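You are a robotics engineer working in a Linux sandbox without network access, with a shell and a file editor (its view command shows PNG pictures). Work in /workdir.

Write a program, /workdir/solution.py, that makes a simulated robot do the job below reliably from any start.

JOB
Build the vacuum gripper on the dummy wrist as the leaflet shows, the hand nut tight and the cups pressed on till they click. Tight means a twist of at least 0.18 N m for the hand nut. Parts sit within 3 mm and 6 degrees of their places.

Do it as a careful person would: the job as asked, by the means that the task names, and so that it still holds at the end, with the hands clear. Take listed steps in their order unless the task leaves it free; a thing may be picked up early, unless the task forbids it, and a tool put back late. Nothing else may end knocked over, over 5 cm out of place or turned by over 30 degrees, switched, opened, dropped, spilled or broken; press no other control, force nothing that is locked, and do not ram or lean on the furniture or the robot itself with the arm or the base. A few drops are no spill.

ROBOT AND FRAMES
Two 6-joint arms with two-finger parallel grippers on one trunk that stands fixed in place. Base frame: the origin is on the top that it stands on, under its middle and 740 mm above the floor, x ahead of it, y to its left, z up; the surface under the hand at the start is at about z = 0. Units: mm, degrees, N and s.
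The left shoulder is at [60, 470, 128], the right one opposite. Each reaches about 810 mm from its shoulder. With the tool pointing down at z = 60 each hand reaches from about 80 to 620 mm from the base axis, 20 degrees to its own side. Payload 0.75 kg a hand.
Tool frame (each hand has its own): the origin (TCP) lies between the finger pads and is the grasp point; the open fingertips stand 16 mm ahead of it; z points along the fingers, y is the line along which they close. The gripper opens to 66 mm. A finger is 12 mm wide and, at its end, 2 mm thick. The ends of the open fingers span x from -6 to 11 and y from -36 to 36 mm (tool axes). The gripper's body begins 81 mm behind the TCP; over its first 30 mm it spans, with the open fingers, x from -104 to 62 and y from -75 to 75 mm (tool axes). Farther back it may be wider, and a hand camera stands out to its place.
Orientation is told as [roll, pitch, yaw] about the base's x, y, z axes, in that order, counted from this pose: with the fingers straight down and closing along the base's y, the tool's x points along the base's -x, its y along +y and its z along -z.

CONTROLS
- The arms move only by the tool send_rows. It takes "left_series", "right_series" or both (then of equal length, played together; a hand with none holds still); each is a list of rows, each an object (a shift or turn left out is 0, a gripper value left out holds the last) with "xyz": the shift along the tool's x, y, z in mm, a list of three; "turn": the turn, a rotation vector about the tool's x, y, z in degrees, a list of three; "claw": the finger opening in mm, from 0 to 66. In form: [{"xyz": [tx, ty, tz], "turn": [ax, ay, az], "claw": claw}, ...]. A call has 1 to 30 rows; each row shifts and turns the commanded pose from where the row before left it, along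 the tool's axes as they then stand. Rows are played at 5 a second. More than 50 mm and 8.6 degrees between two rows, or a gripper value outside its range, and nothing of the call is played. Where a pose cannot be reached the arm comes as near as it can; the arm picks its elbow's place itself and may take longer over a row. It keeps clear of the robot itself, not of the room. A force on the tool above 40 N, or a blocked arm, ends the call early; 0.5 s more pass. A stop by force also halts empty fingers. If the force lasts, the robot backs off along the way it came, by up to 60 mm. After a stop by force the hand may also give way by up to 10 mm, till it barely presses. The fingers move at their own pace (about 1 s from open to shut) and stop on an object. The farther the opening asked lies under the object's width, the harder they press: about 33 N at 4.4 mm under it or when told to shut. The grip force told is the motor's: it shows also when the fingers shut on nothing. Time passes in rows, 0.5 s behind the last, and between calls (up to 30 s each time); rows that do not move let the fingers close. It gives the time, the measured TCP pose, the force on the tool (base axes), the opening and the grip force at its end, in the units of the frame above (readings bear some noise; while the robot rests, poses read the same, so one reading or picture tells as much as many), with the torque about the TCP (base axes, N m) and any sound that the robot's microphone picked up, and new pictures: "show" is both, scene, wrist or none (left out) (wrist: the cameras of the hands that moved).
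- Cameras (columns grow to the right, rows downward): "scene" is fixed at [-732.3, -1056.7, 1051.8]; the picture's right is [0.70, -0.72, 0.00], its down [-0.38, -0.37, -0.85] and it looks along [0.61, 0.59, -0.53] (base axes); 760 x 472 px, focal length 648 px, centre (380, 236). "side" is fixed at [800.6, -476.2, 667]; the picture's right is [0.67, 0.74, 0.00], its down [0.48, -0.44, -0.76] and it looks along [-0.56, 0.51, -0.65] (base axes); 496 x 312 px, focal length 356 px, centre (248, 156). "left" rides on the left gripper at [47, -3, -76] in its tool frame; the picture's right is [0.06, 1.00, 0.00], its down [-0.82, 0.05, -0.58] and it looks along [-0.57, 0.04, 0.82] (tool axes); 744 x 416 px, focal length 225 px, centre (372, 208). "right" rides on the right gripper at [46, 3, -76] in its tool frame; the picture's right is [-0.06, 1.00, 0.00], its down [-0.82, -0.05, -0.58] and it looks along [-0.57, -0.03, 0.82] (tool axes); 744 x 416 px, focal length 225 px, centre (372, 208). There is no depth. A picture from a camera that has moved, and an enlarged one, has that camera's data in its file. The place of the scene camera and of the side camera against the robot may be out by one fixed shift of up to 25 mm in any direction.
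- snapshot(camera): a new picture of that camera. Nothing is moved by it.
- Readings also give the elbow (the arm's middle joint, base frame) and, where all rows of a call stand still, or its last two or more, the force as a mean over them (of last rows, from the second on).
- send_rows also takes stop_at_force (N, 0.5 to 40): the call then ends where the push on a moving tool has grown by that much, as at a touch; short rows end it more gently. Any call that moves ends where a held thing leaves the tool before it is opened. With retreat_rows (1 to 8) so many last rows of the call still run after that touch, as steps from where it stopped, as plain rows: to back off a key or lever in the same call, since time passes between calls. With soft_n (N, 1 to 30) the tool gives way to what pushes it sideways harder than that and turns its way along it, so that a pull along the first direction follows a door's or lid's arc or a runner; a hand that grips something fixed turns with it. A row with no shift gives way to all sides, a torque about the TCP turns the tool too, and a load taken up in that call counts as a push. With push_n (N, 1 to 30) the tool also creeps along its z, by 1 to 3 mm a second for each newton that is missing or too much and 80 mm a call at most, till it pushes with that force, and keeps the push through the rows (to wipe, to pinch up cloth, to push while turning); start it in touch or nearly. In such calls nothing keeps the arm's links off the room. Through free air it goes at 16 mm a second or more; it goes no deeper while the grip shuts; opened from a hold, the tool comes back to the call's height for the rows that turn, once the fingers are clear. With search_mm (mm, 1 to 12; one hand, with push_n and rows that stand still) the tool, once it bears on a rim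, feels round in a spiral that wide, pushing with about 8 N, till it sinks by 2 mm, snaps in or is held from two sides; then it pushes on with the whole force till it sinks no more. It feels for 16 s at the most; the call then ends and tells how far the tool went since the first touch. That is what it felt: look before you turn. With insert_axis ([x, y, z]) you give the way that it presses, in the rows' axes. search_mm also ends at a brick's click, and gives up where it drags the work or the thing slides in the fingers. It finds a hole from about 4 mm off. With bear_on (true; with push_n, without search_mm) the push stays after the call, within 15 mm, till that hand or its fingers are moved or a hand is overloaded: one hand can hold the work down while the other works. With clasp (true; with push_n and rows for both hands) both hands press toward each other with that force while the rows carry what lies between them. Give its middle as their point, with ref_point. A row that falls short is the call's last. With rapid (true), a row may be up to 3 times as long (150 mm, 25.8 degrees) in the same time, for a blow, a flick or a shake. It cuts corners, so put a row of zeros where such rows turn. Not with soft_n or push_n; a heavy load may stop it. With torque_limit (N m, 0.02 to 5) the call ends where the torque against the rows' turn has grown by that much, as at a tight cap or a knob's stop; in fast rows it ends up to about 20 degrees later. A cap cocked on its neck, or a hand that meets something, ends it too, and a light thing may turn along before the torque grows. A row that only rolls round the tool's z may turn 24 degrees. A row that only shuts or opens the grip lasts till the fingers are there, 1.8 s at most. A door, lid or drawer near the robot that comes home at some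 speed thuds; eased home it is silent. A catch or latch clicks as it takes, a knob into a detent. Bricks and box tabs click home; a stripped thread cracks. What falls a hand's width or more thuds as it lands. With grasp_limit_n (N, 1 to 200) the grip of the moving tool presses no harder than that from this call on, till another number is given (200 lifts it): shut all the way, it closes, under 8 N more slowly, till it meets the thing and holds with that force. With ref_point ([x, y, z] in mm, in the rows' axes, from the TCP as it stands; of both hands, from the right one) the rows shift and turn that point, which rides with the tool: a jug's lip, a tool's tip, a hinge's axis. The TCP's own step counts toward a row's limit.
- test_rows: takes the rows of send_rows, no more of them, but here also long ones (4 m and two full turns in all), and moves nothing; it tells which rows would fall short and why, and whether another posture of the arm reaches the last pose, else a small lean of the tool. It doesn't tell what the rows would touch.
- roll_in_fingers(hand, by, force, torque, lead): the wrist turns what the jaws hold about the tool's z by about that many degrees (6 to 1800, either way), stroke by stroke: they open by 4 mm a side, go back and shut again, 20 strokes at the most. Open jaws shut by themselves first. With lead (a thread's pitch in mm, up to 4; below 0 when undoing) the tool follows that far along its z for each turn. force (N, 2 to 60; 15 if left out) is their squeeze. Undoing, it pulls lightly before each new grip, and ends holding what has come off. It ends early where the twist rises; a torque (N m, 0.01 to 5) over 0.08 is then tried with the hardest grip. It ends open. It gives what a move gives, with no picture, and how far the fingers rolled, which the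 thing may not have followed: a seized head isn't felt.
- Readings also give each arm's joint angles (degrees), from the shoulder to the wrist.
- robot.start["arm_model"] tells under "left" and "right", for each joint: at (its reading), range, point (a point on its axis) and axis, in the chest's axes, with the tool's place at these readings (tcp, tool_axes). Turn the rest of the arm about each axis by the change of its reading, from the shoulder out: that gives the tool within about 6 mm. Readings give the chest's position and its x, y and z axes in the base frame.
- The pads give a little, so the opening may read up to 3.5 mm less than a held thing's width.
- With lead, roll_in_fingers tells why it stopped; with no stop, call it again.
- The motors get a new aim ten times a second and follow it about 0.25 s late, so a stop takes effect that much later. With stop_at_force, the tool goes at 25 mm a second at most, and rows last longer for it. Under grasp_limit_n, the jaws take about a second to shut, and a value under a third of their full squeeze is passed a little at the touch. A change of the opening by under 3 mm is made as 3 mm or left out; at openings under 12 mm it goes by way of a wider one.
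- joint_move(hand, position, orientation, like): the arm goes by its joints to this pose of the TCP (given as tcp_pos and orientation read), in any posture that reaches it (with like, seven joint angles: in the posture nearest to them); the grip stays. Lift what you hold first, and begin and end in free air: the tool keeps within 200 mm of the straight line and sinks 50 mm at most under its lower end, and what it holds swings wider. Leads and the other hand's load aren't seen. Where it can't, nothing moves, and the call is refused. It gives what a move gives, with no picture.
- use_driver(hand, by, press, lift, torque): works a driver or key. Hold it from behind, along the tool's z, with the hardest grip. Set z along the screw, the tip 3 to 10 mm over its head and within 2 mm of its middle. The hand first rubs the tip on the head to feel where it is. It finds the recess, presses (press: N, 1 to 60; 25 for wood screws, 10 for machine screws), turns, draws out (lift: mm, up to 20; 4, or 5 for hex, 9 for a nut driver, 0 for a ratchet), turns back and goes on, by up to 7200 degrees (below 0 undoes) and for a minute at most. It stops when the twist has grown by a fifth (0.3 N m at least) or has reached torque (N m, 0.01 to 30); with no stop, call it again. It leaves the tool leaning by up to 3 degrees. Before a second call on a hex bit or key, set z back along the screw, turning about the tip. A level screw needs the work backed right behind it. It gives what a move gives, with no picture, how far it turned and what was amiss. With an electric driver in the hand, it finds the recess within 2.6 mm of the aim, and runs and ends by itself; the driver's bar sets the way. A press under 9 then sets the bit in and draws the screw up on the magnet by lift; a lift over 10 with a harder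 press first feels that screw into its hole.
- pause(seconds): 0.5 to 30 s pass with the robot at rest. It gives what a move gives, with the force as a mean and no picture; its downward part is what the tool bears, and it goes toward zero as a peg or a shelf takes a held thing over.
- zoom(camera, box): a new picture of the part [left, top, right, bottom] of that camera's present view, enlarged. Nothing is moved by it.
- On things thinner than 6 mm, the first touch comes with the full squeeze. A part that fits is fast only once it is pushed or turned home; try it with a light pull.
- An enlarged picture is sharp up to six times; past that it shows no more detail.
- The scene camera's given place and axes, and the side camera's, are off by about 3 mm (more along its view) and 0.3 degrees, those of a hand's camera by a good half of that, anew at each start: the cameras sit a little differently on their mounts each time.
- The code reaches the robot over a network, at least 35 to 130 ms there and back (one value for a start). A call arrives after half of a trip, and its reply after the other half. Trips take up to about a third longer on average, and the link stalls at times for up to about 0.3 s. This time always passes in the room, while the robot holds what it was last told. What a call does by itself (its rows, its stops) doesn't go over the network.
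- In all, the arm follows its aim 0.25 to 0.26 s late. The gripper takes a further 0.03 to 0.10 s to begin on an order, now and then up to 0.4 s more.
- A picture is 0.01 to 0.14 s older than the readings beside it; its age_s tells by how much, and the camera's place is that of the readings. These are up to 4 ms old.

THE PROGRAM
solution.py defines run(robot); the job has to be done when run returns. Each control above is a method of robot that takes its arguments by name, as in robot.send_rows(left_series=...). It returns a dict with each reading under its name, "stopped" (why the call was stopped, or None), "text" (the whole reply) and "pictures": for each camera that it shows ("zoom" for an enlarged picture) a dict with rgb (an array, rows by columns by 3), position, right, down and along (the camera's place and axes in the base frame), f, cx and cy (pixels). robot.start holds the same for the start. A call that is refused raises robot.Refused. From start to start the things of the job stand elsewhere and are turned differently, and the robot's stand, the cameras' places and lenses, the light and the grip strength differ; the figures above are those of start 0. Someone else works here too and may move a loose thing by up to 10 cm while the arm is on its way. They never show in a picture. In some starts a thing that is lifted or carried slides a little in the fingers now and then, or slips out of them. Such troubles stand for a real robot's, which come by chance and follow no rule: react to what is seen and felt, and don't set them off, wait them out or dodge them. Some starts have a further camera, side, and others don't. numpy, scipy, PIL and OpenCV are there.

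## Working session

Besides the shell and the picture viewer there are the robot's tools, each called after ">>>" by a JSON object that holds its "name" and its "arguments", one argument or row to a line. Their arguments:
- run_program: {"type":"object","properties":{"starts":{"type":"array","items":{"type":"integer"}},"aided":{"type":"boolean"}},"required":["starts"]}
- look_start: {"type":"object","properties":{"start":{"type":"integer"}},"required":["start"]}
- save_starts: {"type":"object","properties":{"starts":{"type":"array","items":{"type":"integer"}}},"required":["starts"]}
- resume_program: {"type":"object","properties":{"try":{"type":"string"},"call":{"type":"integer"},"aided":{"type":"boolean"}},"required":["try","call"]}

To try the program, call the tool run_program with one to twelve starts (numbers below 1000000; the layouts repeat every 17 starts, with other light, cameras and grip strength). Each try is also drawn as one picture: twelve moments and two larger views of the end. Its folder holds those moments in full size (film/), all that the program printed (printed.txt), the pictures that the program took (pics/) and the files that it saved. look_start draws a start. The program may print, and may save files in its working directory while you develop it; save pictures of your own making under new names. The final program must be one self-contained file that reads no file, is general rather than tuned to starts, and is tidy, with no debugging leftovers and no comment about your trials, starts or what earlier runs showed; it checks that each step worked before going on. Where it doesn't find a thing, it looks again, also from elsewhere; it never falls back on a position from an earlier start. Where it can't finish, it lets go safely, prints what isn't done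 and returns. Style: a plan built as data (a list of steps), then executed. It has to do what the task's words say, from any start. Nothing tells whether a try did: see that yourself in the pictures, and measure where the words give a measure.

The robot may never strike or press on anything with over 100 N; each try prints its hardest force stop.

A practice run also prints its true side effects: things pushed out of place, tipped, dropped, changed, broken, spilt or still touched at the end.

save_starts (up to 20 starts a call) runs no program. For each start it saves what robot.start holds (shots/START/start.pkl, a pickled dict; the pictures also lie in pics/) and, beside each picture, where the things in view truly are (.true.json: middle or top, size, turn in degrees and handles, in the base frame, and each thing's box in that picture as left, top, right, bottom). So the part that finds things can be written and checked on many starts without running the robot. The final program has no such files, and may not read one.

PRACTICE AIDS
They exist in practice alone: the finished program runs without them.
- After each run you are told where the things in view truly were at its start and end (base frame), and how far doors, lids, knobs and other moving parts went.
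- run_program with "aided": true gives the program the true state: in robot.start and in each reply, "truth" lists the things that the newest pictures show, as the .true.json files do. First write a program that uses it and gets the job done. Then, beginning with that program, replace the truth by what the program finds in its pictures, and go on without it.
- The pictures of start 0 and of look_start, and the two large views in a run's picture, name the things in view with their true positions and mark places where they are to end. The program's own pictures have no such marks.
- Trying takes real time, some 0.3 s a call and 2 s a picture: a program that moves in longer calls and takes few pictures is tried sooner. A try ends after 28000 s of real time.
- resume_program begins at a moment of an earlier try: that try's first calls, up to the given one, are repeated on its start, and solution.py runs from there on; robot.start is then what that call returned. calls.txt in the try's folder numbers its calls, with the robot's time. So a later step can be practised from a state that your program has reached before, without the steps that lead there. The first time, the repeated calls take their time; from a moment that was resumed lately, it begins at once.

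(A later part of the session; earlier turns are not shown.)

```bash
cd /workdir; sed -n 420,900p solution.py
```

```text
        agree = ((xx - yy) * math.cos(2 * a) + 2 * xy * math.sin(2 * a)) / size ** 2
        strength = np.clip(2 * agree - 1, 0, 1) * size ** 2 / (size ** 2 + 0.03 ** 2)
        maps.append(np.pad(cv2.GaussianBlur(strength.astype(np.float32), (0, 0), 1.0), R + 1))
    found = []
    for X in guesses:
        _, pixels, normals = seen_edges(view, shape, X, others, 1.5 * shape.step)
        bins = np.round(np.arctan2(normals[:, 1], normals[:, 0]) * 12 / math.pi).astype(int) % 12
        score = np.zeros((2 * R + 1, 2 * R + 1), np.float32)
        for (u, v), b in zip(np.round((pixels + 0.5) * shrink + 0.5).astype(int), bins):
            score += maps[b][v:v + 2 * R + 1, u:u + 2 * R + 1]
        middle = apply(inv(view.T), apply(X, (0, 0, shape.middle)))
        for _ in range(2):
            v, u = np.unravel_index(score.argmax(), score.shape)
            to = view.rays(view.project(middle) + (np.array([u, v]) - R) / shrink)
            about_eye = pose(view.T[:3, :3] @ swing(middle, to) @ view.T[:3, :3].T)
            found.append((float(score[v, u]) / (len(pixels) + 15), shift(*eye) @ about_eye @ shift(*-eye) @ X))
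            score[max(v - 4, 0):v + 5, max(u - 4, 0):u + 5] = 0
    return [X for _, X in sorted(found, key=lambda f: -f[0])[:keep]]


def locate(view, shape, guesses, reach, spread, others=(), keep=3, level=False, judge=None):
    """The best fit of the shape near any of the guessed poses, bars also slid lengthwise; judge may mark it down."""
    fits = [refine(view, shape, X, spread, others, level) for X in align(view, shape, guesses, reach, others, keep)]
    X = max(fits, key=lambda f: f.score).X
    fits += [refine(view, shape, X @ shift(along), spread, others, level)
             for along in ((-18, -12, -6, 6, 12, 18) if shape.lines else ()) if abs(along) <= reach + 6]
    for fit in fits if judge else ():
        fit.score *= judge(fit.X)
    return max(fits, key=lambda f: f.score)


# ---------------------------------------------------------------- the parts and the hand

SOCKETS = (87.0, 47.0, -47.0, -87.0)
PLATE = 7.7
STUD = Shape().cone(42, 98.5, 3.9, rims=(0, 0)).cone(98.5, 100, 3.9, 2.96, rims=(0, 1), limbs=False)


def wrist_shape():
    s = Shape(25, 2.5).box(109.75, 89.72, 0, PLATE, foot=False).cone(PLATE, 33, 25.1, rims=(0, 0)).cone(33, 42, 31.5)
    s.add(STUD)
    for x in (-1, 1):
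        s.cone(42, 67.5, 3, x=19 * x, rims=(0, 0)).cone(67.5, 69, 3, 1.95, x=19 * x, rims=(0, 1), limbs=False)
        s.ring(10.6, 4, 45.2 * x, 35.1).ring(10.6, 4, 45.2 * x, -35.1)
    return s


def drilled_bar(length, width, height, holes, step=2.5):
    s = Shape(height / 2, step).box(length, width, 0, height)
    for x, r in holes:
        for at in {x, -x}:
            s.ring(height, r, at)
    return s


def stem_shape():
    s = Shape(25, 1.0, 0.5).cone(0, 11.34, 5.91, rims=(1, 0)).ring(4.03, 5.91).ring(6.13, 5.91)
    s.cone(11.34, 15.46, 9).cone(15.46, 41, 5, rims=(0, 0)).cone(41, 42.68, 5, 4.07, rims=(0, 1), limbs=False)
    return s.cone(42.68, 49.5, 3.49, rims=(0, 0)).cone(49.5, 51, 3.49, 2.48, rims=(0, 1), limbs=False).ring(51, 1.44)


def nut_shape():
    s = Shape(9, 1.2, 0.6).cone(0, 6.2, 7.75, rims=(1, 0)).cone(6.2, 17.6, 14)
    return s.cone(17.6, 18, 14, 4.26, rims=(0, 1), limbs=False)


def cup_shape():
    s = Shape(12, 1.2, 0.6).cone(0, 8, 7.8, rims=(1, 0)).cone(8, 13, 7.8, 13.45, rims=(0, 1))
    return s.cone(13, 18, 13.45, 8, rims=(0, 0), limbs=False).cone(18, 24, 8, 15, rims=(0, 1), limbs=False)


def leaflet_shape():
    """The leaning sheet with its printed grid; the origin is under the middle of its lower edge."""
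    def at(y, up):
        return apply(shift(z=4) @ turn(y=28), (0, y, up))

    s = Shape(100, 8.0, 3.0)
    s.lines += [(at(y, 0), at(y, 297)) for y in (-210, 210)] + [(at(-210, up), at(210, up)) for up in (0, 297)]
    s.lines += [(at(y, 8), at(y, 269)) for y in (-67, 67)] + [(at(-201, up), at(201, up)) for up in (95, 182, 269)]
    s.hull([corner for y in (-212, 212) for corner in (at(y, -2) + (0.5, 0, 0), at(y, 299) + (0.5, 0, 0), (190, y, 0))])
    s.cloud = np.array([at(y, up) for y in range(-210, 211, 15) for up in range(0, 301, 15)]
                       + [(x, y, z) for x in range(20, 191, 17) for y in (-210, 210) for z in range(0, x, 17)])
    return s


FINGERTIP = 15.5
FINGER = ((FINGERTIP, -3, 9, 2), (-5, -11, 13, 8), (-25, -19, 20, 14), (-47, -28, 28, 19), (-75, -21, 21, 19))


@functools.lru_cache(maxsize=None)
def hand_shape(gap):
    """The two fingers in the tool frame."""
    s = Shape(step=6.0)
    for side in (-1, 1):
        s.hull([(x, side * (gap / 2 + y), z) for z, x0, x1, thick in FINGER for x in (x0, x1) for y in (0, thick)])
    return s


# the rest of the gripper: rail, camera, bracket and wrist
BODY = (Shape(step=6.0).box(44, 152, -98, -74).box(42, 22, -96, -71, x=42).box(78, 48, -136, -92, x=-79)
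        .box(76, 70, -235, -86, x=-3))
LEAFLET = leaflet_shape()
POLE = Shape(step=5.0).cone(0, 120, 48).cone(120, 450, 25, x=-15)
ARM_FOOT = Shape(step=5.0).cone(0, 9, 107).cone(9, 75, 72).cone(75, 160, 62)


class Kind:
    """A kind of thing: its looks, its ways of resting, its grip, and the heights of its first touch and its seat."""

    def __init__(self, name, shape, colour, levels=(0.0,), tilts=(), rolls=(), width=0.0, grip=(0, 0), pad=2.5,
                 seat=0.0, entry=0.0):
        self.name, self.shape, self.colour = name, shape, colour
        self.width, (self.grip_z, self.grip_depth), self.pad = width, grip, pad
        self.seat, self.lift = seat, entry - seat
        self.round, self.opening = not shape.boxes, min(width + 14, 66)
        self.size = np.ptp(shape.cloud, axis=0)
        self.long = self.size[0] > 150
        self.rests = [shift(z=level) for level in levels]
        self.rests += [self.resting(T) for T in [turn(y=a) for a in tilts] + [turn(x=a) for a in rolls]]

    def resting(self, T):
        """The part so turned, with its middle over the origin and its lowest point on the table."""
        T = T @ shift(z=-self.shape.middle)
        return shift(z=-apply(T, self.shape.cloud)[:, 2].min()) @ T

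    def nearest_rest(self, X):
        return min(self.rests, key=lambda rest: unrest(X, rest))

    def grip(self, lean, depth):
        """The tool's pose in the part's frame: leaning by that angle, its tips that far past the gripped spot."""
        return shift(z=self.grip_z) @ turn(y=-lean) @ pose(TOOL_DOWN) @ shift(-self.pad, 0, depth - FINGERTIP)

    def deepest(self, X, slant):
        """How far past the gripped spot fingers of that slant may go without coming under the part at X."""
        height = apply(X, (0, 0, self.grip_z))[2] - apply(X, self.shape.cloud)[:, 2].min()
        return min(self.grip_depth, (height - 0.8 - 6 * math.sin(math.radians(slant))) / math.cos(math.radians(slant)))


WRIST = Kind("dummy wrist", wrist_shape(), "grey")
HOLDER = Kind("stem holder", drilled_bar(170, 40, 17, ((20, 6.5), (60, 6.5))), "grey")
REST = Kind("strip rest", Shape(7).box(170, 16, 0, 4).box(16, 50, 0, 14, x=68).box(16, 50, 0, 14, x=-68), "wood")
ADAPTER = Kind("adapter", drilled_bar(58, 49.9, 15.8, ((0, 4.46), (19, 3.47)), 2.0), "orange",
               tilts=(90,), rolls=(90,), width=58, grip=(10, 6.5), seat=42, entry=100)
MANIFOLD = Kind("manifold", drilled_bar(200, 36, 21.9, ((0, 4.14), (19, 3.1), (47, 6.04), (87, 6.04)))
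                .box(224, 12, 5, 17, edges=False), "blue",
                width=36, grip=(13, 9), seat=58, entry=100)
STEM = Kind("stem", stem_shape(), "brass", tilts=(99,), width=10, grip=(32, 8.5), seat=68.6, entry=80)
STRIP = Kind("clamp strip", drilled_bar(200, 26, 8, ((0, 4.4), (47, 5.5), (87, 5.5))), "grey", levels=(14, 0),
             width=26, grip=(5, 5), seat=84.1, entry=119.6)
NUT = Kind("hand nut", nut_shape(), "red", tilts=(90, 45, 180), width=28, grip=(12, 4), pad=0.8, seat=92, entry=100)
CUP = Kind("cup", cup_shape(), "green", tilts=(82, 66.5, 180), width=30, grip=(17, 8), seat=109.6, entry=118.6)
KINDS = (ADAPTER, MANIFOLD, STEM, STRIP, NUT, CUP, HOLDER)


def tilt_of(X):
    return angle_between(X[:3, 2], UP)


def unrest(X, rest):
    """How far a pose is from a way of resting, in height and tilt."""
    return abs(X[2, 3] - rest[2, 3]) + abs(tilt_of(X) - tilt_of(rest))


def lies(X):
    return 30 < tilt_of(X) < 150


class Thing:
    def __init__(self, kind, X):
        self.kind, self.X = kind, X

    @property
    def middle(self):
        return apply(self.X, (0, 0, self.kind.shape.middle))

    @property
    def cloud(self):
        return apply(self.X, self.kind.shape.cloud)

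    @property
    def upright(self):
        return tilt_of(self.X) < 30


# ---------------------------------------------------------------- where the hands truly are

class Reckoning:
    """A Kalman filter for what the readings miss, with the dummy wrist as its landmark.

    For each arm: lasting joint offsets, offsets that go with the posture, and the camera's shift on its mount.
    """

    LASTING = (1.5, 1.5, 1.5, 4.0, 3.0, 3.0)
    PASSING = (0.15, 0.25, 0.25, 0.3, 0.3, 0.2)
    FIRST = {"left": 0, "right": 15}

    def __init__(self):
        self.x = np.zeros(33)
        self.P = np.diag(np.square(2 * (self.LASTING + self.PASSING + (1.2, 1.2, 1.2)) + (100.0, 100.0, 30.0)))
        self.last = {}

    def offsets(self, side, x=None):
        own = (self.x if x is None else x)[self.FIRST[side]:]
        return own[:6] + own[6:12]

    def mount_shift(self, side, x=None):
        return shift(*(self.x if x is None else x)[self.FIRST[side] + 12:][:3])

    def camera(self, arm, q, x=None):
        return forward(arm.side, q + self.offsets(arm.side, x)) @ self.mount_shift(arm.side, x) @ arm.mount

    def wrist(self, x=None):
        return standing(*(self.x if x is None else x)[30:])

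    def observe(self, arm, view, shape, fit, level=None):
        """Learn from the fitted wrist, or from a part that stands upright at that level; False if it cannot be."""
        passing = np.arange(6, 12) + self.FIRST[arm.side]
        travel = np.linalg.norm((view.q - self.last.get(arm.side, view.q)) * (1, 1, 1, 1, 1, 0.3))
        fade, noise = np.ones(33), np.zeros(33)
        fade[passing] = math.exp(-0.01 - travel / 80)
        noise[passing] = (1 - fade[passing] ** 2) * np.square(self.PASSING)
        noise[30:] = 0.01
        start, P = self.x * fade, self.P * np.outer(fade, fade) + np.diag(noise)

        middle = shift(z=shape.middle)
        seen = inv(view.T) @ fit.X @ middle
        upright = standing(fit.X[0, 3], fit.X[1, 3], yaw_of(fit.X), level or 0.0)
        rows = np.arange(6) if level is None else np.arange(2, 5)

        def misfit(x):
            expected = self.wrist(x) if level is None else upright
            return twist(inv(expected @ middle) @ self.camera(arm, view.q, x) @ seen)[rows]

        sight = np.r_[0.003 * inv(seen)[:3, 3], 0, 0, 0]
        R = (3 * fit.covariance + np.outer(sight, sight) + np.diag([0.01] * 3 + [0.01] * 3))[np.ix_(rows, rows)]
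        for P in (P, 8 * P) if level is None and fit.score > 0.78 else (P,):
            x = start
            for _ in range(3):
                H = slopes(misfit, x)
                surprise = H @ (x - start) - misfit(x)
                spread = np.linalg.inv(H @ P @ H.T + R)
                x = start + P @ H.T @ spread @ surprise
            if surprise @ spread @ surprise < 80:
                break
        else:
            return False
        self.x, self.P, self.last[arm.side] = x, P - P @ H.T @ spread @ H @ P, view.q
        view.T = self.camera(arm, view.q)
        fit.X = view.T @ seen @ inv(middle)
        return True


# ---------------------------------------------------------------- moving an arm

STIFFNESS = np.array([0.75, 4.6, 4.0, 0.18, 0.65, 0.18])  # of the joints, N m per degree
# how far a reading stays off the command while its joint turns forward, and backward
LAG = np.array([[-0.12, 0.25, 0.1, -0.15, 0.0, -0.05], [0.18, 1.6, 0.95, 0.15, 0.45, 0.2]])


class Trouble(Exception):
    """A step did not go as planned."""


def raised(side, T, height):
    """The pose lifted by that height, clear of the arm's foot and leaning as far as the reach asks for; or None."""
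    out = (T[:3, 3] - SHOULDER[side]) * (1, 1, 0)
    at = T[:3, 3] + height * UP + unit(out) * np.clip(140 - np.linalg.norm(out), 0, 0.8 * abs(height))
    for lean in range(0, 46, 3):
        lifted = pose(rotation(unit(np.cross(out, UP)) * lean) @ T[:3, :3], at)
        q = inverse(side, lifted)
        if q is not None and q[2] > JOINT_RANGE[2, 0] + 4 and q[4] < JOINT_RANGE[4, 1]:
            return lifted
    return None


class Arm:
    """One arm: keeps track of its command and makes up for the friction of its joints."""

    def __init__(self, robot, side, reckoning):
        self.robot, self.side, self.reckoning = robot, side, reckoning
        self.sag = np.zeros(6)
        self.held, self.in_hand, self.heard = None, None, ""
        self.take(robot.start)
        self.aim = self.at_rest()
        view = View(robot.start["pictures"][side])
        self.mount = inv(forward(side, self.q)) @ view.T
        self.focal, self.centre, self.size = view.f, view.centre, np.array([view.w, view.h], float)

    def take(self, reply):
        self.reply, side = reply, self.side
        rot = Rotation.from_euler("xyz", reply[side + "_orientation"], degrees=True).as_matrix()
        self.q = inverse(side, pose(rot @ TOOL_DOWN, reply[side + "_tcp_pos"]))
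        self.gap = reply[side + "_finger_gap"]
        self.squeezing = reply[side + "_finger_force"] > 5
        self.force = np.array(reply[side + "_contact_force"])
        self.heard += "".join(line for line in reply.get("text", "").splitlines() if line.startswith("heard"))
        return reply

    @property
    def T(self):
        return forward(self.side, self.q + self.reckoning.offsets(self.side))

    @property
    def lens_pose(self):
        """The camera in the tool frame."""
        return self.reckoning.mount_shift(self.side) @ self.mount

    def hand(self):
        """The fingers as something that hides things from the camera."""
        return hand_shape(round(self.gap)), self.T

    def dip(self, T):
        """How far the load hangs below the tool at that pose."""
        return T[2, 3] - apply(T @ self.in_hand, self.held.kind.shape.cloud)[:, 2].min() if self.held else 0.0

    def reading_for(self, T):
        q = None if T is None else inverse(self.side, T)
        if q is None:
            raise Trouble("a pose is out of reach")
        return q - self.reckoning.offsets(self.side)

    def lags(self, q):
        """The forward and backward lag in this posture: the shoulder's grows with the reach."""
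        reach = np.linalg.norm((links(self.side, q)[1] - SHOULDER[self.side])[:2])
        return LAG + self.sag + np.outer((0.0017, 0.0043), np.eye(6)[1]) * (reach - 400)

    def at_rest(self):
        """The command under which the arm stays where it is."""
        return self.q - self.lags(self.q).mean(0)

    def rows(self, aims, pace):
        rows, q = [], self.aim
        for aim in aims:
            n = max(1, math.ceil(np.abs(aim - q).max() / (7.0 * pace)))
            while True:
                poses = [forward(self.side, q + (aim - q) * k / n) for k in range(n + 1)]
                steps = [twist(inv(a) @ b) for a, b in zip(poses, poses[1:])]
                if all(np.linalg.norm(s[:3]) < 45 * pace and np.linalg.norm(s[3:]) < 8.2 * pace for s in steps):
                    break
                n += 1
            rows += [{"xyz": s[:3].tolist(), "turn": s[3:].tolist()} for s in steps]
            q = aim
        return rows

    def send(self, rows, **options):
        return self.take(self.robot.send_rows(**{self.side + "_series": rows}, **options))

    def command(self, aims, pace=1.0, **options):
        """Play these joint commands one after the other."""
        rows = self.rows(aims, pace)
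        self.aim = aims[-1]
        for k in range(0, len(rows), 30):
            if self.send(rows[k:k + 30], **options)["stopped"]:
                why = self.reply["stopped"]
                self.rest()
                raise Trouble("the move was stopped: %s" % why)

    def follow(self, readings, pace=1.0, free=True, **options):
        """Take the joints through these readings, leading each by its friction."""
        aims, q, lag, way = [], self.q, self.q - self.aim, np.zeros(6)
        for goal in readings:
            moving = np.abs(goal - q) > 0.02
            way = np.where(moving, np.sign(goal - q), way)
            forward_lag, backward_lag = self.lags(goal)
            ahead = np.where(way > 0, forward_lag, np.where(way < 0, backward_lag, lag))
            if np.abs(ahead - lag).max() > 0.3:
                aims.append(q - (0.8 * ahead + 0.2 * lag))
            q, lag = np.where(moving, goal, q), ahead
            aims.append(q - lag)
        before = self.q
        self.command(aims, pace, **options)
        if np.abs(self.q - q).max() > 3.5:
            self.rest()
            raise Trouble("the arm fell short of a pose")
        if free:
            self.sag += 0.35 * np.where((self.q - before) * way > 0.04, np.clip(self.q - q, -1.5, 1.5), 0)

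    def line(self, goal, step=12.0, start=None):
        """Readings along the straight line to a pose."""
        start, last = self.T if start is None else start, self.reading_for(goal)
        distance, angle = apart(start, goal)
        n = math.ceil(max(distance, 5 * angle) / step)
        return [self.reading_for(blend(start, goal, k / n)) for k in range(1, n)] + [last]

    def slide(self, goal, step=12.0, **options):
        self.follow(self.line(goal, step), **options)

    def over(self, goal):
        return self.T[2, 3] - goal[2, 3]

    def miss(self, q, goal, frame):
        """How far frame, which rides on the tool, is at these readings from where goal puts it."""
        there, here = goal @ frame, forward(self.side, q + self.reckoning.offsets(self.side)) @ frame
        return np.r_[(here - there)[:3, 3], rotvec(here[:3, :3] @ there[:3, :3].T)]

    def sink(self, goal, heights, free=True):
        """Come down to each of these heights over a pose.

        The shoulder, which sticks most, never turns back: elbow and wrist make up for it.
        """
        tip = self.in_hand if self.held else shift(z=FINGERTIP)
        J = slopes(lambda q: self.miss(q, goal, tip) / (1, 1, 0.5, 0.7, 0.7, 0.7), self.q)
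        together = np.eye(6)[1]
        together[[2, 4]] = np.linalg.lstsq(J[:, [2, 4]], -J[:, 1], rcond=None)[0]
        for height in heights:
            there = shift(z=min(height, self.over(goal) - 1.0)) @ goal
            readings = np.array(self.line(there, 5.0))
            way = np.sign(readings[-1, 1] - self.reading_for(shift(z=1) @ there)[1])
            shoulder = self.q[1] + way * np.maximum(way * (readings[:, 1] - self.q[1]), 0.03)
            self.follow(readings + np.outer(shoulder - readings[:, 1], together), free=free)

    def lower(self, goal, careful=0.0, force=18.0):
        """Step down to a pose till something bears the load; the steps are short above the height careful."""
        short = 0
        while short < (2 if self.force[2] < force else 1) and self.over(goal) > -3:
            before = self.over(goal)
            step = 8.0 if short or 12 < before < careful else 4.0
            self.sink(goal, [before - step], free=False)
            short = short + 1 if before - self.over(goal) < 1.5 else 0

    def bear(self, T, frame, force):
        """Stay at a pose and press straight down at frame: each joint is led by as much as it will give way."""
        q = self.reading_for(T)
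        levers = np.degrees(slopes(lambda q: (forward(self.side, q) @ frame)[2:3, 3], q)[0]) / 1000
        give = -levers * force / STIFFNESS
        forward_lag, backward_lag = self.lags(q)
        aim = q + give - (backward_lag + (forward_lag - backward_lag) * np.clip(0.5 + 2 * give, 0, 1))
        self.command([aim, aim, aim], 0.12)

    def tug(self):
        """Pull lightly on the gripped part; whether it holds fast."""
        self.bear(self.T, self.in_hand, -8)
        fast = self.force[2] < -8
        self.ease()
        return fast

    def ease(self):
        self.command([self.at_rest()], 0.3)

    def settle(self, goal, frame, within, tries=3):
        """Nudge wrist and waist till frame, which rides on the tool, is over where goal puts it."""
        def miss(q):
            return np.delete(self.miss(q, goal, frame), 2) / within

        for _ in range(tries):
            off = miss(self.q)
            if np.abs(off).max() < 1:
                return
            J = slopes(miss, self.q)
            for joints in ([3, 4, 5], [0, 3, 4, 5]):
                change = np.zeros(6)
                change[joints] = np.linalg.lstsq(J[:, joints], -off, rcond=None)[0]
                if np.abs(off + J @ change).max() < 0.7:
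                    break
            self.follow([self.q + change / 2, self.q + change])

    def rise(self, height):
        """Straight up, out of whatever the hand or its load is touching."""
        clear = shift(z=min(height, 12)) @ self.T
        top = raised(self.side, self.T, height)
        self.follow(self.line(clear, 4.0) + (self.line(top, 8.0, clear) if top is not None else []), free=False)

    def press(self, force, rows, **options):
        """A call in which the tool presses straight down; afterwards it rests where it has got to."""
        self.send(rows, push_n=force, insert_axis=(self.T[:3, :3].T @ -UP).tolist(), **options)
        self.rest()

    def rest(self):
        """Give the arm a known command under which it stays where it is."""
        self.aim = self.at_rest()
        T = forward(self.side, self.aim)
        angles = Rotation.from_matrix(T[:3, :3] @ TOOL_DOWN).as_euler("xyz", degrees=True)
        self.take(self.robot.joint_move(hand=self.side, position=T[:3, 3].tolist(), orientation=angles.tolist(),
                                        like=list(self.reply[self.side + "_joint angles"])))

    def roll(self, to, step=24.0, **options):
        """Turn the last joint to that angle; whether it was stopped on the way."""
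        by = to - self.aim[5]
        n = max(1, math.ceil(abs(by) / step))
        self.aim = np.r_[self.aim[:5], to]
        stopped = self.send([{"turn": [0, 0, by / n]}] * n, **options)["stopped"]
```

```bash
cd /workdir; sed -n 900,1400p solution.py
```

```text
        stopped = self.send([{"turn": [0, 0, by / n]}] * n, **options)["stopped"]
        if stopped:
            self.rest()
        return bool(stopped)

    def twisting(self):
        """The torque with which the hand turns clockwise, as seen from behind it."""
        return -float(np.dot(self.reply[self.side + "_ft_torque"], self.T[:3, 2]))

    def claw(self, gap):
        self.send([{"claw": float(gap)}])

    def look(self, points=None, margin=8.0):
        """A picture, enlarged on these points (base frame) if any are given."""
        low, high = np.zeros(2), self.size
        if points is not None:
            near = apply(inv(self.T @ self.lens_pose), points)
            near = near[near[:, 2] > 20]
            if len(near):
                pixels = self.centre + self.focal * near[:, :2] / near[:, 2:]
                rim = margin * self.focal / np.median(near[:, 2])
                low, high = np.clip(pixels.min(0) - rim, 0, self.size), np.clip(pixels.max(0) + rim, 0, self.size)
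        size = self.size * max(((high - low) / self.size).max(), 1 / 6)
        if size[0] > 0.85 * self.size[0]:
            picture = self.robot.snapshot(camera=self.side)["pictures"][self.side]
        else:
            corner = np.clip((low + high - size) / 2, 0, self.size - size)
            picture = self.robot.zoom(camera=self.side, box=[*corner.tolist(), *(corner + size).tolist()])
            picture = picture["pictures"]["zoom"]
        view = View(picture)
        view.q = self.q = inverse(self.side, view.T @ inv(self.mount))
        view.T = self.reckoning.camera(self, view.q)
        return view


# ---------------------------------------------------------------- finding things

# hue (degrees) and strength of each colour, counted from the table's own, and how much of a part shows it
COLOURS = {"green": (135, 190, 0.4, 9, 0.88), "brass": (67, 92, 0.5, 9, 0.5), "orange": (25, 64, 0.55, 9, 0.72),
           "red": (-20, 16, 0.4, 9, 0.85), "blue": (-150, -108, 0.42, 9, 0.72), "grey": (-150, -60, 0.08, 0.4, 0)}
GOOD_FIT, SURE_FIT = 0.6, 0.8


def chroma(view):
    logs = np.log(view.smooth + 12)
    return logs[..., :2] - logs[..., 1:]


def on_level(view, pixels, z):
    """Where the lines of sight through these pixels come down to that height."""
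    rays = view.rays(pixels) @ view.T[:3, :3].T
    return view.T[:3, 3] + rays * ((z - view.T[2, 3]) / np.minimum(rays[..., 2:], -1e-3))


def in_work_area(points):
    return (np.abs(points[..., 0] - 280) < 380) & (np.abs(points[..., 1]) < 640)


def hidden(view, points, others, grow=1.0):
    hit = np.zeros(len(points), bool)
    for shape, X in others:
        hit |= shape.hides(apply(inv(X), points), apply(inv(X), view.T[:3, 3]), grow)
    return hit


def open_ground(view, others, stride=4):
    """A coarse mask of the pixels that look at the work area."""
    grid = np.stack(np.meshgrid(np.arange(0, view.w, stride), np.arange(0, view.h, stride)), -1) + (stride - 1) / 2
    points = on_level(view, grid.reshape(-1, 2), 0.0)
    free = (in_work_area(points) & ~hidden(view, points, others)).reshape(grid.shape[:2])
    return np.repeat(np.repeat(free, stride, 0), stride, 1)[:view.h, :view.w]


def table_tint(view, others):
    return np.median(chroma(view)[open_ground(view, others)], axis=0)


def colour_mask(view, tint, colour, gloss=0.0):
    """The pixels of that colour; with gloss, also those that a highlight has made paler."""
    a, b = np.moveaxis(chroma(view) - tint, 2, 0)
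    low, high, weak, strong, _ = COLOURS[colour]
    strength = np.hypot(a, b)
    hue = wrap(np.degrees(np.arctan2(b, a)) - (low + high) / 2)
    return (np.abs(hue) < (high - low) / 2 + 18 * gloss) & (strength > weak * (1 - 0.4 * gloss)) & (strength < strong)


def colour_match(view, masks, shape, X, hand):
    """How well a fitted shape and the coloured patch at its place cover each other, from 0 to 1."""
    rim = view.project(apply(inv(view.T) @ X, shape.outline(apply(inv(X), view.T[:3, 3]), 4.0)[0]))
    margin = 0.12 * np.ptp(rim, axis=0)
    ticks = np.linspace(rim.min(0) - margin, rim.max(0) + margin, 50)
    pixels = np.stack(np.meshgrid(*ticks.T), -1).reshape(-1, 2)
    pixels = pixels[view.inside(pixels, 0)].astype(int)
    far = apply(view.T, 2000 * view.rays(pixels))
    free = ~hidden(view, far, [hand])
    covered = hidden(view, far[free], [(shape, X)], 0.0)
    plain, glossy = (mask[pixels[free, 1], pixels[free, 0]] for mask in masks)
    return (covered & glossy).sum() / max((covered | plain).sum(), 1)


def blobs(view, tint, kind, ground):
    """Patches of a kind's colour and about its size: their pixels, and whether they are seen whole."""
    mask = (colour_mask(view, tint, kind.colour) & ground).astype(np.uint8)
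    if kind.colour == "grey":
        mask = cv2.morphologyEx(mask, cv2.MORPH_OPEN, np.ones((4, 4), np.uint8))
    count, labels = cv2.connectedComponents(cv2.morphologyEx(mask, cv2.MORPH_CLOSE, np.ones((3, 3), np.uint8)))
    edge = cv2.erode(ground.astype(np.uint8), np.ones((5, 5), np.uint8), borderValue=0) == 0
    for label in range(1, count):
        rows, columns = np.nonzero(labels == label)
        if len(rows) < 8:
            continue
        pixels = np.c_[columns, rows]
        length = max(cv2.minAreaRect(on_level(view, pixels, 15)[:, :2].astype(np.float32))[1])
        least = 0.35 * min(kind.size) if kind.round else 0.6 * max(kind.size)
        if least < length < 1.5 * max(kind.size) + 30:
            yield pixels, not edge[rows, columns].any()


def guesses_from(view, pixels, kind, rest, level=0.0):
    """Poses in that way of resting, on a surface at that level, which might have given this patch."""
    points = on_level(view, pixels, level + min(Thing(kind, rest).middle[2], 20))
    (x, y), (a, b), angle = cv2.minAreaRect(points[:, :2].astype(np.float32))
    if kind.round:
        yaws = range(0, 360, 15) if lies(rest) else [0]
    else:
        yaws = angle + 90 * (b > a) + np.array([-4, 0, 4]) if kind.long else range(0, 180, 9)
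    return [standing(x, y, yaw, level) @ rest for yaw in yaws]


def propped_guesses(view, pixels, kind, levels):
    """Poses of a part that leans on something or hangs from it, which might have given this patch."""
    tilts, step = ((8, 16, 24, 32), 5) if kind.long else ((35, 60, 85, 115), 15)
    guesses = []
    for level, tilt in itertools.product(levels[:1] if kind.long else levels, tilts):
        rest = shift(z=level) @ kind.resting(turn(y=tilt))
        points = on_level(view, pixels, Thing(kind, rest).middle[2])
        middle = cv2.minAreaRect(points[:, :2].astype(np.float32))[0]
        guesses += [standing(*middle, yaw) @ rest for yaw in range(0, 360, step)]
    return guesses


# ---------------------------------------------------------------- the bench: what stands where, and getting about

CARRY_HEIGHT = 190.0
SURVEY = ((230, -24), (250, -8), (270, 9), (290, 26))


def hand_at(x, y, z, yaw=0.0, lean=0.0):
    return standing(x, y, yaw, z) @ turn(y=-lean) @ pose(TOOL_DOWN)


def clearance(T, gap, cloud):
    """The room that the hand has at this pose; its body needs more than the fingers, most at the arms' feet."""
    near = apply(inv(T), cloud[np.abs(cloud - T[:3, 3] + 90 * T[:3, 2]).max(1) < 175])
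    x, y, z = apply(T, BODY.cloud).T
    feet = min(np.hypot(np.hypot(x - a, y - b), np.maximum(z - 110, 0)).min() for a, b, _ in SHOULDER.values())
    return min(hand_shape(round(gap)).distance(near), BODY.distance(near) - 5, z.min() - 5,
               np.interp(feet, (98, 118, 218), (0, 2, 102)))


def room_along(poses, gap, cloud):
    """The least room that the hand has on a way, as far as it gets."""
    room = math.inf
    for T in poses:
        room = min(room, clearance(T, gap, cloud))
        if room < 1:
            break
    return room


def climb(side, T, step=18.0, top=CARRY_HEIGHT):
    """Poses from T straight up to the carrying height."""
    height = max(top - T[2, 3], 0)
    poses = [raised(side, T, h) for h in np.linspace(0, height, math.ceil(height / step) + 1)[1:]]
    return [T] + [P for P in poses if P is not None]


def assembled(mounted):
    """The dummy wrist with these parts on it, as one shape."""
    shape = Shape(25, 2.0).add(WRIST.shape)
    for kind, x in mounted:
        shape.add(kind.shape, x, kind.seat)
    return shape


class Bench:
    def __init__(self, robot):
        self.robot, self.reckoning = robot, Reckoning()
        self.arms = [Arm(robot, side, self.reckoning) for side in ("left", "right")]
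        self.things, self.mounted, self.wrist_found, self.leaflet = [], [], False, None
        self.tint, self.busy, self.tried = {}, None, []

    def seat(self, kind, x):
        return self.reckoning.wrist() @ shift(x, 0, kind.seat)

    def build(self, mounted=None):
        return assembled(self.mounted if mounted is None else mounted), self.reckoning.wrist()

    def landmark(self, place):
        """What a part at this place has to fit, and what else may hide it: the strip has too much play to go by."""
        top = [(kind, x) for kind, x in self.mounted if kind not in (ADAPTER, STRIP)]
        shape = Shape(80, 1.0) if top else Shape(40, 1.5)
        shape.add(WRIST.shape if not top or place == 0 and (STRIP, 0) in self.mounted else STUD)
        for kind, x in top:
            shape.add(kind.shape, x, kind.seat)
        return shape, [(kind.shape, self.seat(kind, x)) for kind, x in self.mounted if (kind, x) not in top]

    def scenery(self):
        robot = [(POLE, np.eye(4))] + [(ARM_FOOT, shift(*shoulder[:2])) for shoulder in SHOULDER.values()]
        return robot + ([(LEAFLET, self.leaflet)] if self.leaflet is not None else [])

    def obstacles(self, but=None, mounted=None):
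        shapes = self.scenery() + [self.build(mounted)] + [(t.kind.shape, t.X) for t in self.things if t is not but]
        return np.vstack([apply(X, shape.cloud) for shape, X in shapes])

    def screens(self, arm, but=None):
        """What may hide a loose thing from this arm's camera."""
        return [arm.hand(), self.build()] + [(t.kind.shape, t.X) for t in self.things if t is not but and t.kind.round]

    def use(self, arm):
        """Make room for this arm."""
        if self.busy not in (None, arm):
            self.park(self.busy)
        self.busy = arm

    def park(self, arm):
        y = SHOULDER[arm.side][1]
        self.travel(arm, hand_at(270, 0.85 * y, 280, -0.04 * y))

    def travel(self, arm, goal):
        """Up, across by the joints (round the tall things if need be) and down."""
        arm.reading_for(goal)
        if np.linalg.norm((goal - arm.T)[:2, 3]) < 25 and apart(goal, arm.T)[1] < 15:
            return arm.slide(goal, 18.0)
        top = CARRY_HEIGHT + max(arm.dip(arm.T) - 40, arm.dip(goal) - 40, 0)
        up = [arm.reading_for(T) for T in climb(arm.side, arm.T, top=top)]
        down = [arm.reading_for(T) for T in climb(arm.side, goal, top=top)[::-1]]
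        tall = np.vstack([apply(X, shape.cloud) for shape, X in self.scenery()])
        offsets, best = self.reckoning.offsets(arm.side), None
        for pull in (0, 15, 30, 45):
            via = (up[-1] + down[0]) / 2 + pull * np.array([0, -1, 0.8, 0, 0.2, 0])
            across = [a + (b - a) * s for a, b in ((up[-1], via), (via, down[0])) for s in np.linspace(0, 1, 7)[1:]]
            room = min(self.room(arm, forward(arm.side, q + offsets), tall) for q in across[1:-2])
            if best is None or room > best[0]:
                best = room, via
            if room > 25:
                break
        arm.follow(up[1:] + [best[1]] + down, pace=0.9)

    def room(self, arm, T, cloud):
        room = clearance(T, arm.gap, cloud)
        if arm.held is not None:
            room = min(room, arm.held.kind.shape.distance(apply(inv(T @ arm.in_hand), cloud)))
        return room

    def hover(self, arm, at, back, z, yaw=0.0, lean=0.0):
        """Hold the hand over a spot, drawn back toward its shoulder; whether the arm can."""
        out = unit((at - SHOULDER[arm.side]) * (1, 1, 0))
        heading = math.degrees(math.atan2(out[1], out[0]))
        T = raised(arm.side, hand_at(*(at - back * out)[:2], z, heading + yaw, lean), 0)
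        tall = np.vstack([apply(X, shape.cloud) for shape, X in self.scenery()])
        if T is None or posture(arm.side, T) is None or clearance(T, 66, tall) < 15:
            return False
        self.travel(arm, T)
        return True

    # ------------------------------------------------------------ looking

    def find_wrist(self, arm):
        """Find the dummy wrist from above, with a camera whose pose is still rough."""
        for x, lean in ((250, -2), (230, -18), (280, 14), (200, -30)):
            self.travel(arm, hand_at(x, math.copysign(150, SHOULDER[arm.side][1]), 300, 0, lean))
            view = arm.look()
            self.tint.setdefault(arm.side, table_tint(view, [arm.hand()]))
            found = []
            for pixels, _ in blobs(view, self.tint[arm.side], WRIST, open_ground(view, [arm.hand()])):
                guesses = [X for z in (-15, 10) for X in guesses_from(view, pixels, WRIST, shift(z=z))]
                found.append(locate(view, WRIST.shape, guesses, 25, (30, 30, 30, 6, 6, 8), [arm.hand()]))
            for rough in sorted(found, key=lambda f: -f.score)[:2]:
                close = arm.look(apply(rough.X, WRIST.shape.cloud), 15)
                fit = locate(close, WRIST.shape, [rough.X], 8, (20, 20, 30, 6, 6, 6), [arm.hand()])
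                if fit.score < GOOD_FIT:
                    continue
                towards = self.reckoning.x[32] if self.wrist_found else 90
                fit.X = fit.X @ turn(z=180 * (abs(wrap(yaw_of(fit.X) - towards)) > 90))
                if not self.wrist_found:
                    self.reckoning.x[30:] = fit.X[0, 3], fit.X[1, 3], yaw_of(fit.X)
                if self.reckoning.observe(arm, close, WRIST.shape, fit):
                    self.wrist_found = True
                    return
        raise Trouble("the dummy wrist was not found")

    def sight_build(self, arm, view, place=0.0, reach=6.0, wide=1.0, screens=()):
        """Fit the build in this picture and correct the reckoning by it; its pose, or None."""
        (shape, others), X = self.landmark(place), self.reckoning.wrist()
        others += [arm.hand(), *screens] + ([(arm.held.kind.shape, arm.T @ arm.in_hand)] if arm.held else [])
        fit = locate(view, shape, [X], reach, wide * np.array([4, 4, 3, 1, 1, 1]), others)
        if fit.score > GOOD_FIT and self.reckoning.observe(arm, view, shape, fit):
            return fit.X
        return None

    def sight_site(self, arm, x, screens=()):
        """The pose of the build, from a close look around this place on it."""
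        shape, X = self.build()
        view = arm.look(apply(X, shape.cloud[np.abs(shape.cloud[:, 0] - x) < 60]), 8)
        seen = self.sight_build(arm, view, x, screens=screens)
        return X if seen is None else seen

    def calibrate(self):
        """Show each hand's camera the dummy wrist from several postures."""
        for arm in sorted(self.arms, key=lambda a: -abs(a.T[1, 3])):
            self.park(arm)
            arm.rest()
        for arm in self.arms:
            self.use(arm)
            self.find_wrist(arm)
            seen = 0
            for stance in ((60, 220, 0, 10), (30, 190, 70, 0), (30, 190, -70, 0), (90, 150, 0, 35), (0, 170, 0, 0)):
                if self.hover(arm, self.reckoning.wrist()[:3, 3], *stance):
                    view = arm.look(apply(self.reckoning.wrist(), WRIST.shape.cloud), 20)
                    seen += self.sight_build(arm, view, reach=25, wide=3) is not None
            if seen < 2:
                raise Trouble("the dummy wrist was not seen well enough")

    def find_leaflet(self):
        guesses = [standing(x, y, yaw) for y in range(-350, 351, 70) for x in range(380, 621, 40)
                   for yaw in range(-24, 25, 8)]
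        guesses.sort(key=lambda X: abs(X[1, 3]))
        for arm, y, lean in itertools.product(self.arms[::-1], (70, 200), (44, 34)):
            self.use(arm)
            self.travel(arm, hand_at(220, math.copysign(y, SHOULDER[arm.side][1]), 320, 0, lean))
            fit = locate(arm.look(), LEAFLET, guesses, 45, (40, 40, 6, 1, 1, 6), [arm.hand()], keep=6)
            if fit.score > 0.5:
                self.leaflet = standing(fit.X[0, 3], fit.X[1, 3], yaw_of(fit.X))
                return

    def fit_part(self, arm, view, kind, guesses, reach, spread, others, shape=None, **options):
        """Fit a part by its edges and by its colour; a bar that fits poorly is also tried one hole farther on."""
        shape, share = shape or kind.shape, COLOURS[kind.colour][-1]
        masks = [colour_mask(view, self.tint[arm.side], kind.colour, gloss) for gloss in (0, 1)]

        def judge(X):
            return min(colour_match(view, masks, shape, X, arm.hand()) / share, 1.0) if share else 1.0

        fits = [locate(view, shape, guesses, reach, spread, others, judge=judge, **options)]
        if kind.long and 0.4 < fits[0].score < SURE_FIT:
            fits += [locate(view, shape, [fits[0].X @ shift(along)], 8, spread, others, judge=judge, **options)
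                     for along in (-40, 40)]
        return max(fits, key=lambda f: f.score)

    def known(self, colour, at):
        return any(t.kind.colour == colour and np.linalg.norm((t.middle - at)[:2]) < 18 + t.kind.size[0] / 4
                   for t in self.things)

    def identify(self, arm, view, pixels, kind, reach, levels, lost):
        """Fit a thing to a patch of a picture in each way of resting at these levels; a lost one also at any slant."""
        best, close, others = Fit(None), None, self.screens(arm)
        for level, rest in itertools.product(levels, kind.rests):
            guesses = guesses_from(view, pixels, kind, rest, level)
            close = close or arm.look(apply(guesses[0], kind.shape.cloud), reach + 5)
            fit = self.fit_part(arm, close, kind, guesses, reach, (reach, reach, 5, 1.5, 1.5, 6), others, level=True)
            X = shift(z=-level) @ fit.X
            fit.score -= 0.03 * max(unrest(X, kind.nearest_rest(X)) - 5, 0)
            best = max(best, fit, key=lambda f: f.score)
            if best.score > SURE_FIT:
                return best
        if lost:
            fit = self.fit_part(arm, close, kind, propped_guesses(view, pixels, kind, levels), reach,
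                                (reach, reach, 15, 10, 10, 8), others, level=True, keep=16)
            if fit.score > max(best.score + 0.08, 0.72):
                best = fit
                best.X = fit.X @ turn(z=kind.round * math.degrees(math.atan2(-fit.X[2, 1], -fit.X[2, 0])))
        return best

    def scan(self, arm, kinds, on_build=False):
        """Add the things of these kinds that this arm's camera sees on the table and, if asked, on the build."""
        view, passed, levels = arm.look(), [self.build()], [0.0]
        if on_build:
            passed = [(kind.shape, self.seat(kind, x)) for kind, x in self.mounted if kind in kinds]
            passed += [self.build([])] * (STRIP in kinds)
            levels += [PLATE] + sorted({kind.seat + kind.size[2] for kind, _ in self.mounted if kind is not ADAPTER})
        ground = open_ground(view, [arm.hand()] + passed + self.scenery())
        for kind in kinds:
            for pixels, whole in blobs(view, self.tint[arm.side], kind, ground):
                points = on_level(view, pixels, 15)
                if self.known(kind.colour, (points.min(0) + points.max(0)) / 2):
                    continue
                fit = self.identify(arm, view, pixels, kind, 20 if whole else 45, levels, lost=len(kinds) == 1)
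                thing, needed = Thing(kind, fit.X), GOOD_FIT if whole and not on_build else 0.7
                if fit.score > needed and not self.known(kind.colour, thing.middle):
                    self.things.append(thing)
                    if kind is STRIP and fit.X[2, 3] > 7 and not any(t.kind is REST for t in self.things):
                        self.things.append(Thing(REST, fit.X @ inv(STRIP.rests[0])))

    def survey(self, kinds=KINDS, y=200, z=300):
        """Look over the table with each arm in turn, that far out on its own side."""
        for arm in sorted(self.arms, key=lambda a: a is not self.busy):
            self.use(arm)
            for x, lean in SURVEY:
                self.travel(arm, hand_at(x, math.copysign(y, SHOULDER[arm.side][1]), z, 0, lean))
                self.scan(arm, kinds)

    def search(self, kind):
        """Look for a missing part over the table, on the build, and over the table from elsewhere."""
        count = len(self.things)
        for y, z in ((200, 300), (340, 270), (90, 270)):
            self.survey((kind,), y, z)
            if len(self.things) == count:
                self.look_round(self.busy, kind, self.reckoning.wrist()[:3, 3])
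            if len(self.things) > count:
                return
        raise Trouble("no %s was found" % kind.name)

    def look_round(self, arm, kind, at):
        """Look for a thing that is not where it was, from above that spot and then from all sides of the build."""
        count, site = len(self.things), self.reckoning.wrist()[:3, 3]
        for stance in ((40, 250, 0, 10), (40, 230, 90, 10), (40, 230, -90, 10)):
            if len(self.things) == count and self.hover(arm, at, *stance):
                self.scan(arm, (kind,))
        for stance in ((110, 220, 0, 25), (0, 230, 90, 10), (0, 230, -90, 10), (-70, 230, 0, -10)):
            if len(self.things) == count and self.hover(arm, site, *stance):
                self.scan(arm, (kind,), on_build=True)

    def recheck(self, arm, thing):
        """Look closely at a thing under the hand and correct its place; whether it is still there."""
        kind, others = thing.kind, self.screens(arm, thing)
        view = arm.look(thing.cloud, 14)
        about = shift(*thing.middle)
        guesses = [about @ turn(z=a) @ inv(about) @ thing.X for a in (0, -3, 3)[:1 if kind.round else 3]]
        fit = self.fit_part(arm, view, kind, guesses, 14, (14, 14, 5, 1.5, 1.5, 6), others, level=True)
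        if fit.score < GOOD_FIT:
            return False
        level = kind.nearest_rest(fit.X)[2, 3]
        free = refine(view, kind.shape, fit.X, (5, 5, 10, 4, 4, 4), others, reaches=(0.7, 0.5))
        thing.X = fit.X
        off_plate = WRIST.shape.distance(apply(inv(self.reckoning.wrist()), thing.cloud)) > 5
        if (off_plate and free.score > GOOD_FIT and tilt_of(free.X) < 3 and abs(free.X[2, 3] - level) < 4
                and self.reckoning.observe(arm, view, kind.shape, free, level)):
            middle = apply(free.X, (0, 0, kind.shape.middle))
            thing.X = standing(*middle[:2], yaw_of(free.X), middle[2] - kind.shape.middle)
        return True

    def sight_held(self, arm):
        """Look how the part sits in the fingers: as it was taken, slid down or swung; whether it is seen there."""
        kind, X = arm.held.kind, arm.T @ arm.in_hand
        if kind.round:
            X = X @ turn(z=math.degrees(math.atan2(arm.in_hand[1, 1], arm.in_hand[1, 0])) - 90)
        shapes = [Squashed(kind.shape, (1, y, 1)) for y in np.arange(1.0, 0.55, -0.06)] if kind is CUP else [kind.shape]
        slid = [shift(z=-down) @ X for down in (4, 8, 12)]
        swung = [X @ shift(z=kind.grip_z) @ turn(y=a) @ shift(z=-kind.grip_z) for a in range(-80, 81, 8)]
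        spread, best = (3, 2, 3, 1.5, 4, 1.5), Fit(None)
        for guesses, reach, keep in (([X], 6, 3), (slid, 8, 5), (swung, 18, 6)):
            view = arm.look(apply(guesses[len(guesses) // 2], kind.shape.cloud), reach + 1)
            for shape in shapes:
                fit = self.fit_part(arm, view, kind, guesses, reach, spread, [arm.hand()], shape, keep=keep)
                best = max(best, fit, key=lambda f: f.score)
            if best.score > 0.7:
                break
        if best.score > GOOD_FIT:
            arm.in_hand = inv(arm.T) @ best.X
        return best.score > GOOD_FIT

    def sight_seated(self, arm, kind, x):
        """The pose of a part that was let go at its place, or None."""
        for stance, reach in ((None, 5), ((30, 200, 0, 10), 15), ((30, 200, 80, 10), 15), ((30, 200, -80, 10), 15)):
            if stance is None or self.hover(arm, self.seat(kind, x)[:3, 3], *stance):
                X = self.seat(kind, x)
                view = arm.look(apply(X, kind.shape.cloud), reach + 7)
                guesses = [shift(z=z) @ X for z in np.arange(0, kind.lift if stance or kind is NUT else 1, 6)]
                rest = self.build([part for part in self.mounted if part != (kind, x)])
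                fit = self.fit_part(arm, view, kind, guesses, reach, (3, 3, 5, 3, 3, 3), [arm.hand(), rest])
                if fit.score > GOOD_FIT:
                    return fit.X
        return None


# ---------------------------------------------------------------- the job

ORDER = ([(ADAPTER, 0.0), (MANIFOLD, 0.0)] + [(STEM, x) for x in SOCKETS] + [(STRIP, 0.0), (NUT, 0.0)]
         + [(CUP, x) for x in SOCKETS])
LEANS = (0, 10, 20, 28, 36, 44)
ROLL_END = 155.0
TIGHT = 0.3
# where to aim the strip, in turn: toward the arm's foot (a push makes the arm creep outward), sideways, and turned
STRIP_AIMS = ((1.2, 0, 0), (2.2, 0, 0), (1.2, 0, 0.8), (1.2, 0, -0.8), (0, 0, 0), (1.2, 1.2, 0), (1.2, -1.2, 0))

Move = collections.namedtuple("Move", "thing arm pick place cost room")


def still(rows):
    return [{}] * rows


def wound_back(side, T):
    """The pose with the last joint turned back for a whole stroke."""
    return T @ turn(z=-ROLL_END - inverse(side, T)[5])


def plumb(T):
    return pose(swing(T[:3, 2], -UP) @ T[:3, :3], T[:3, 3])
```

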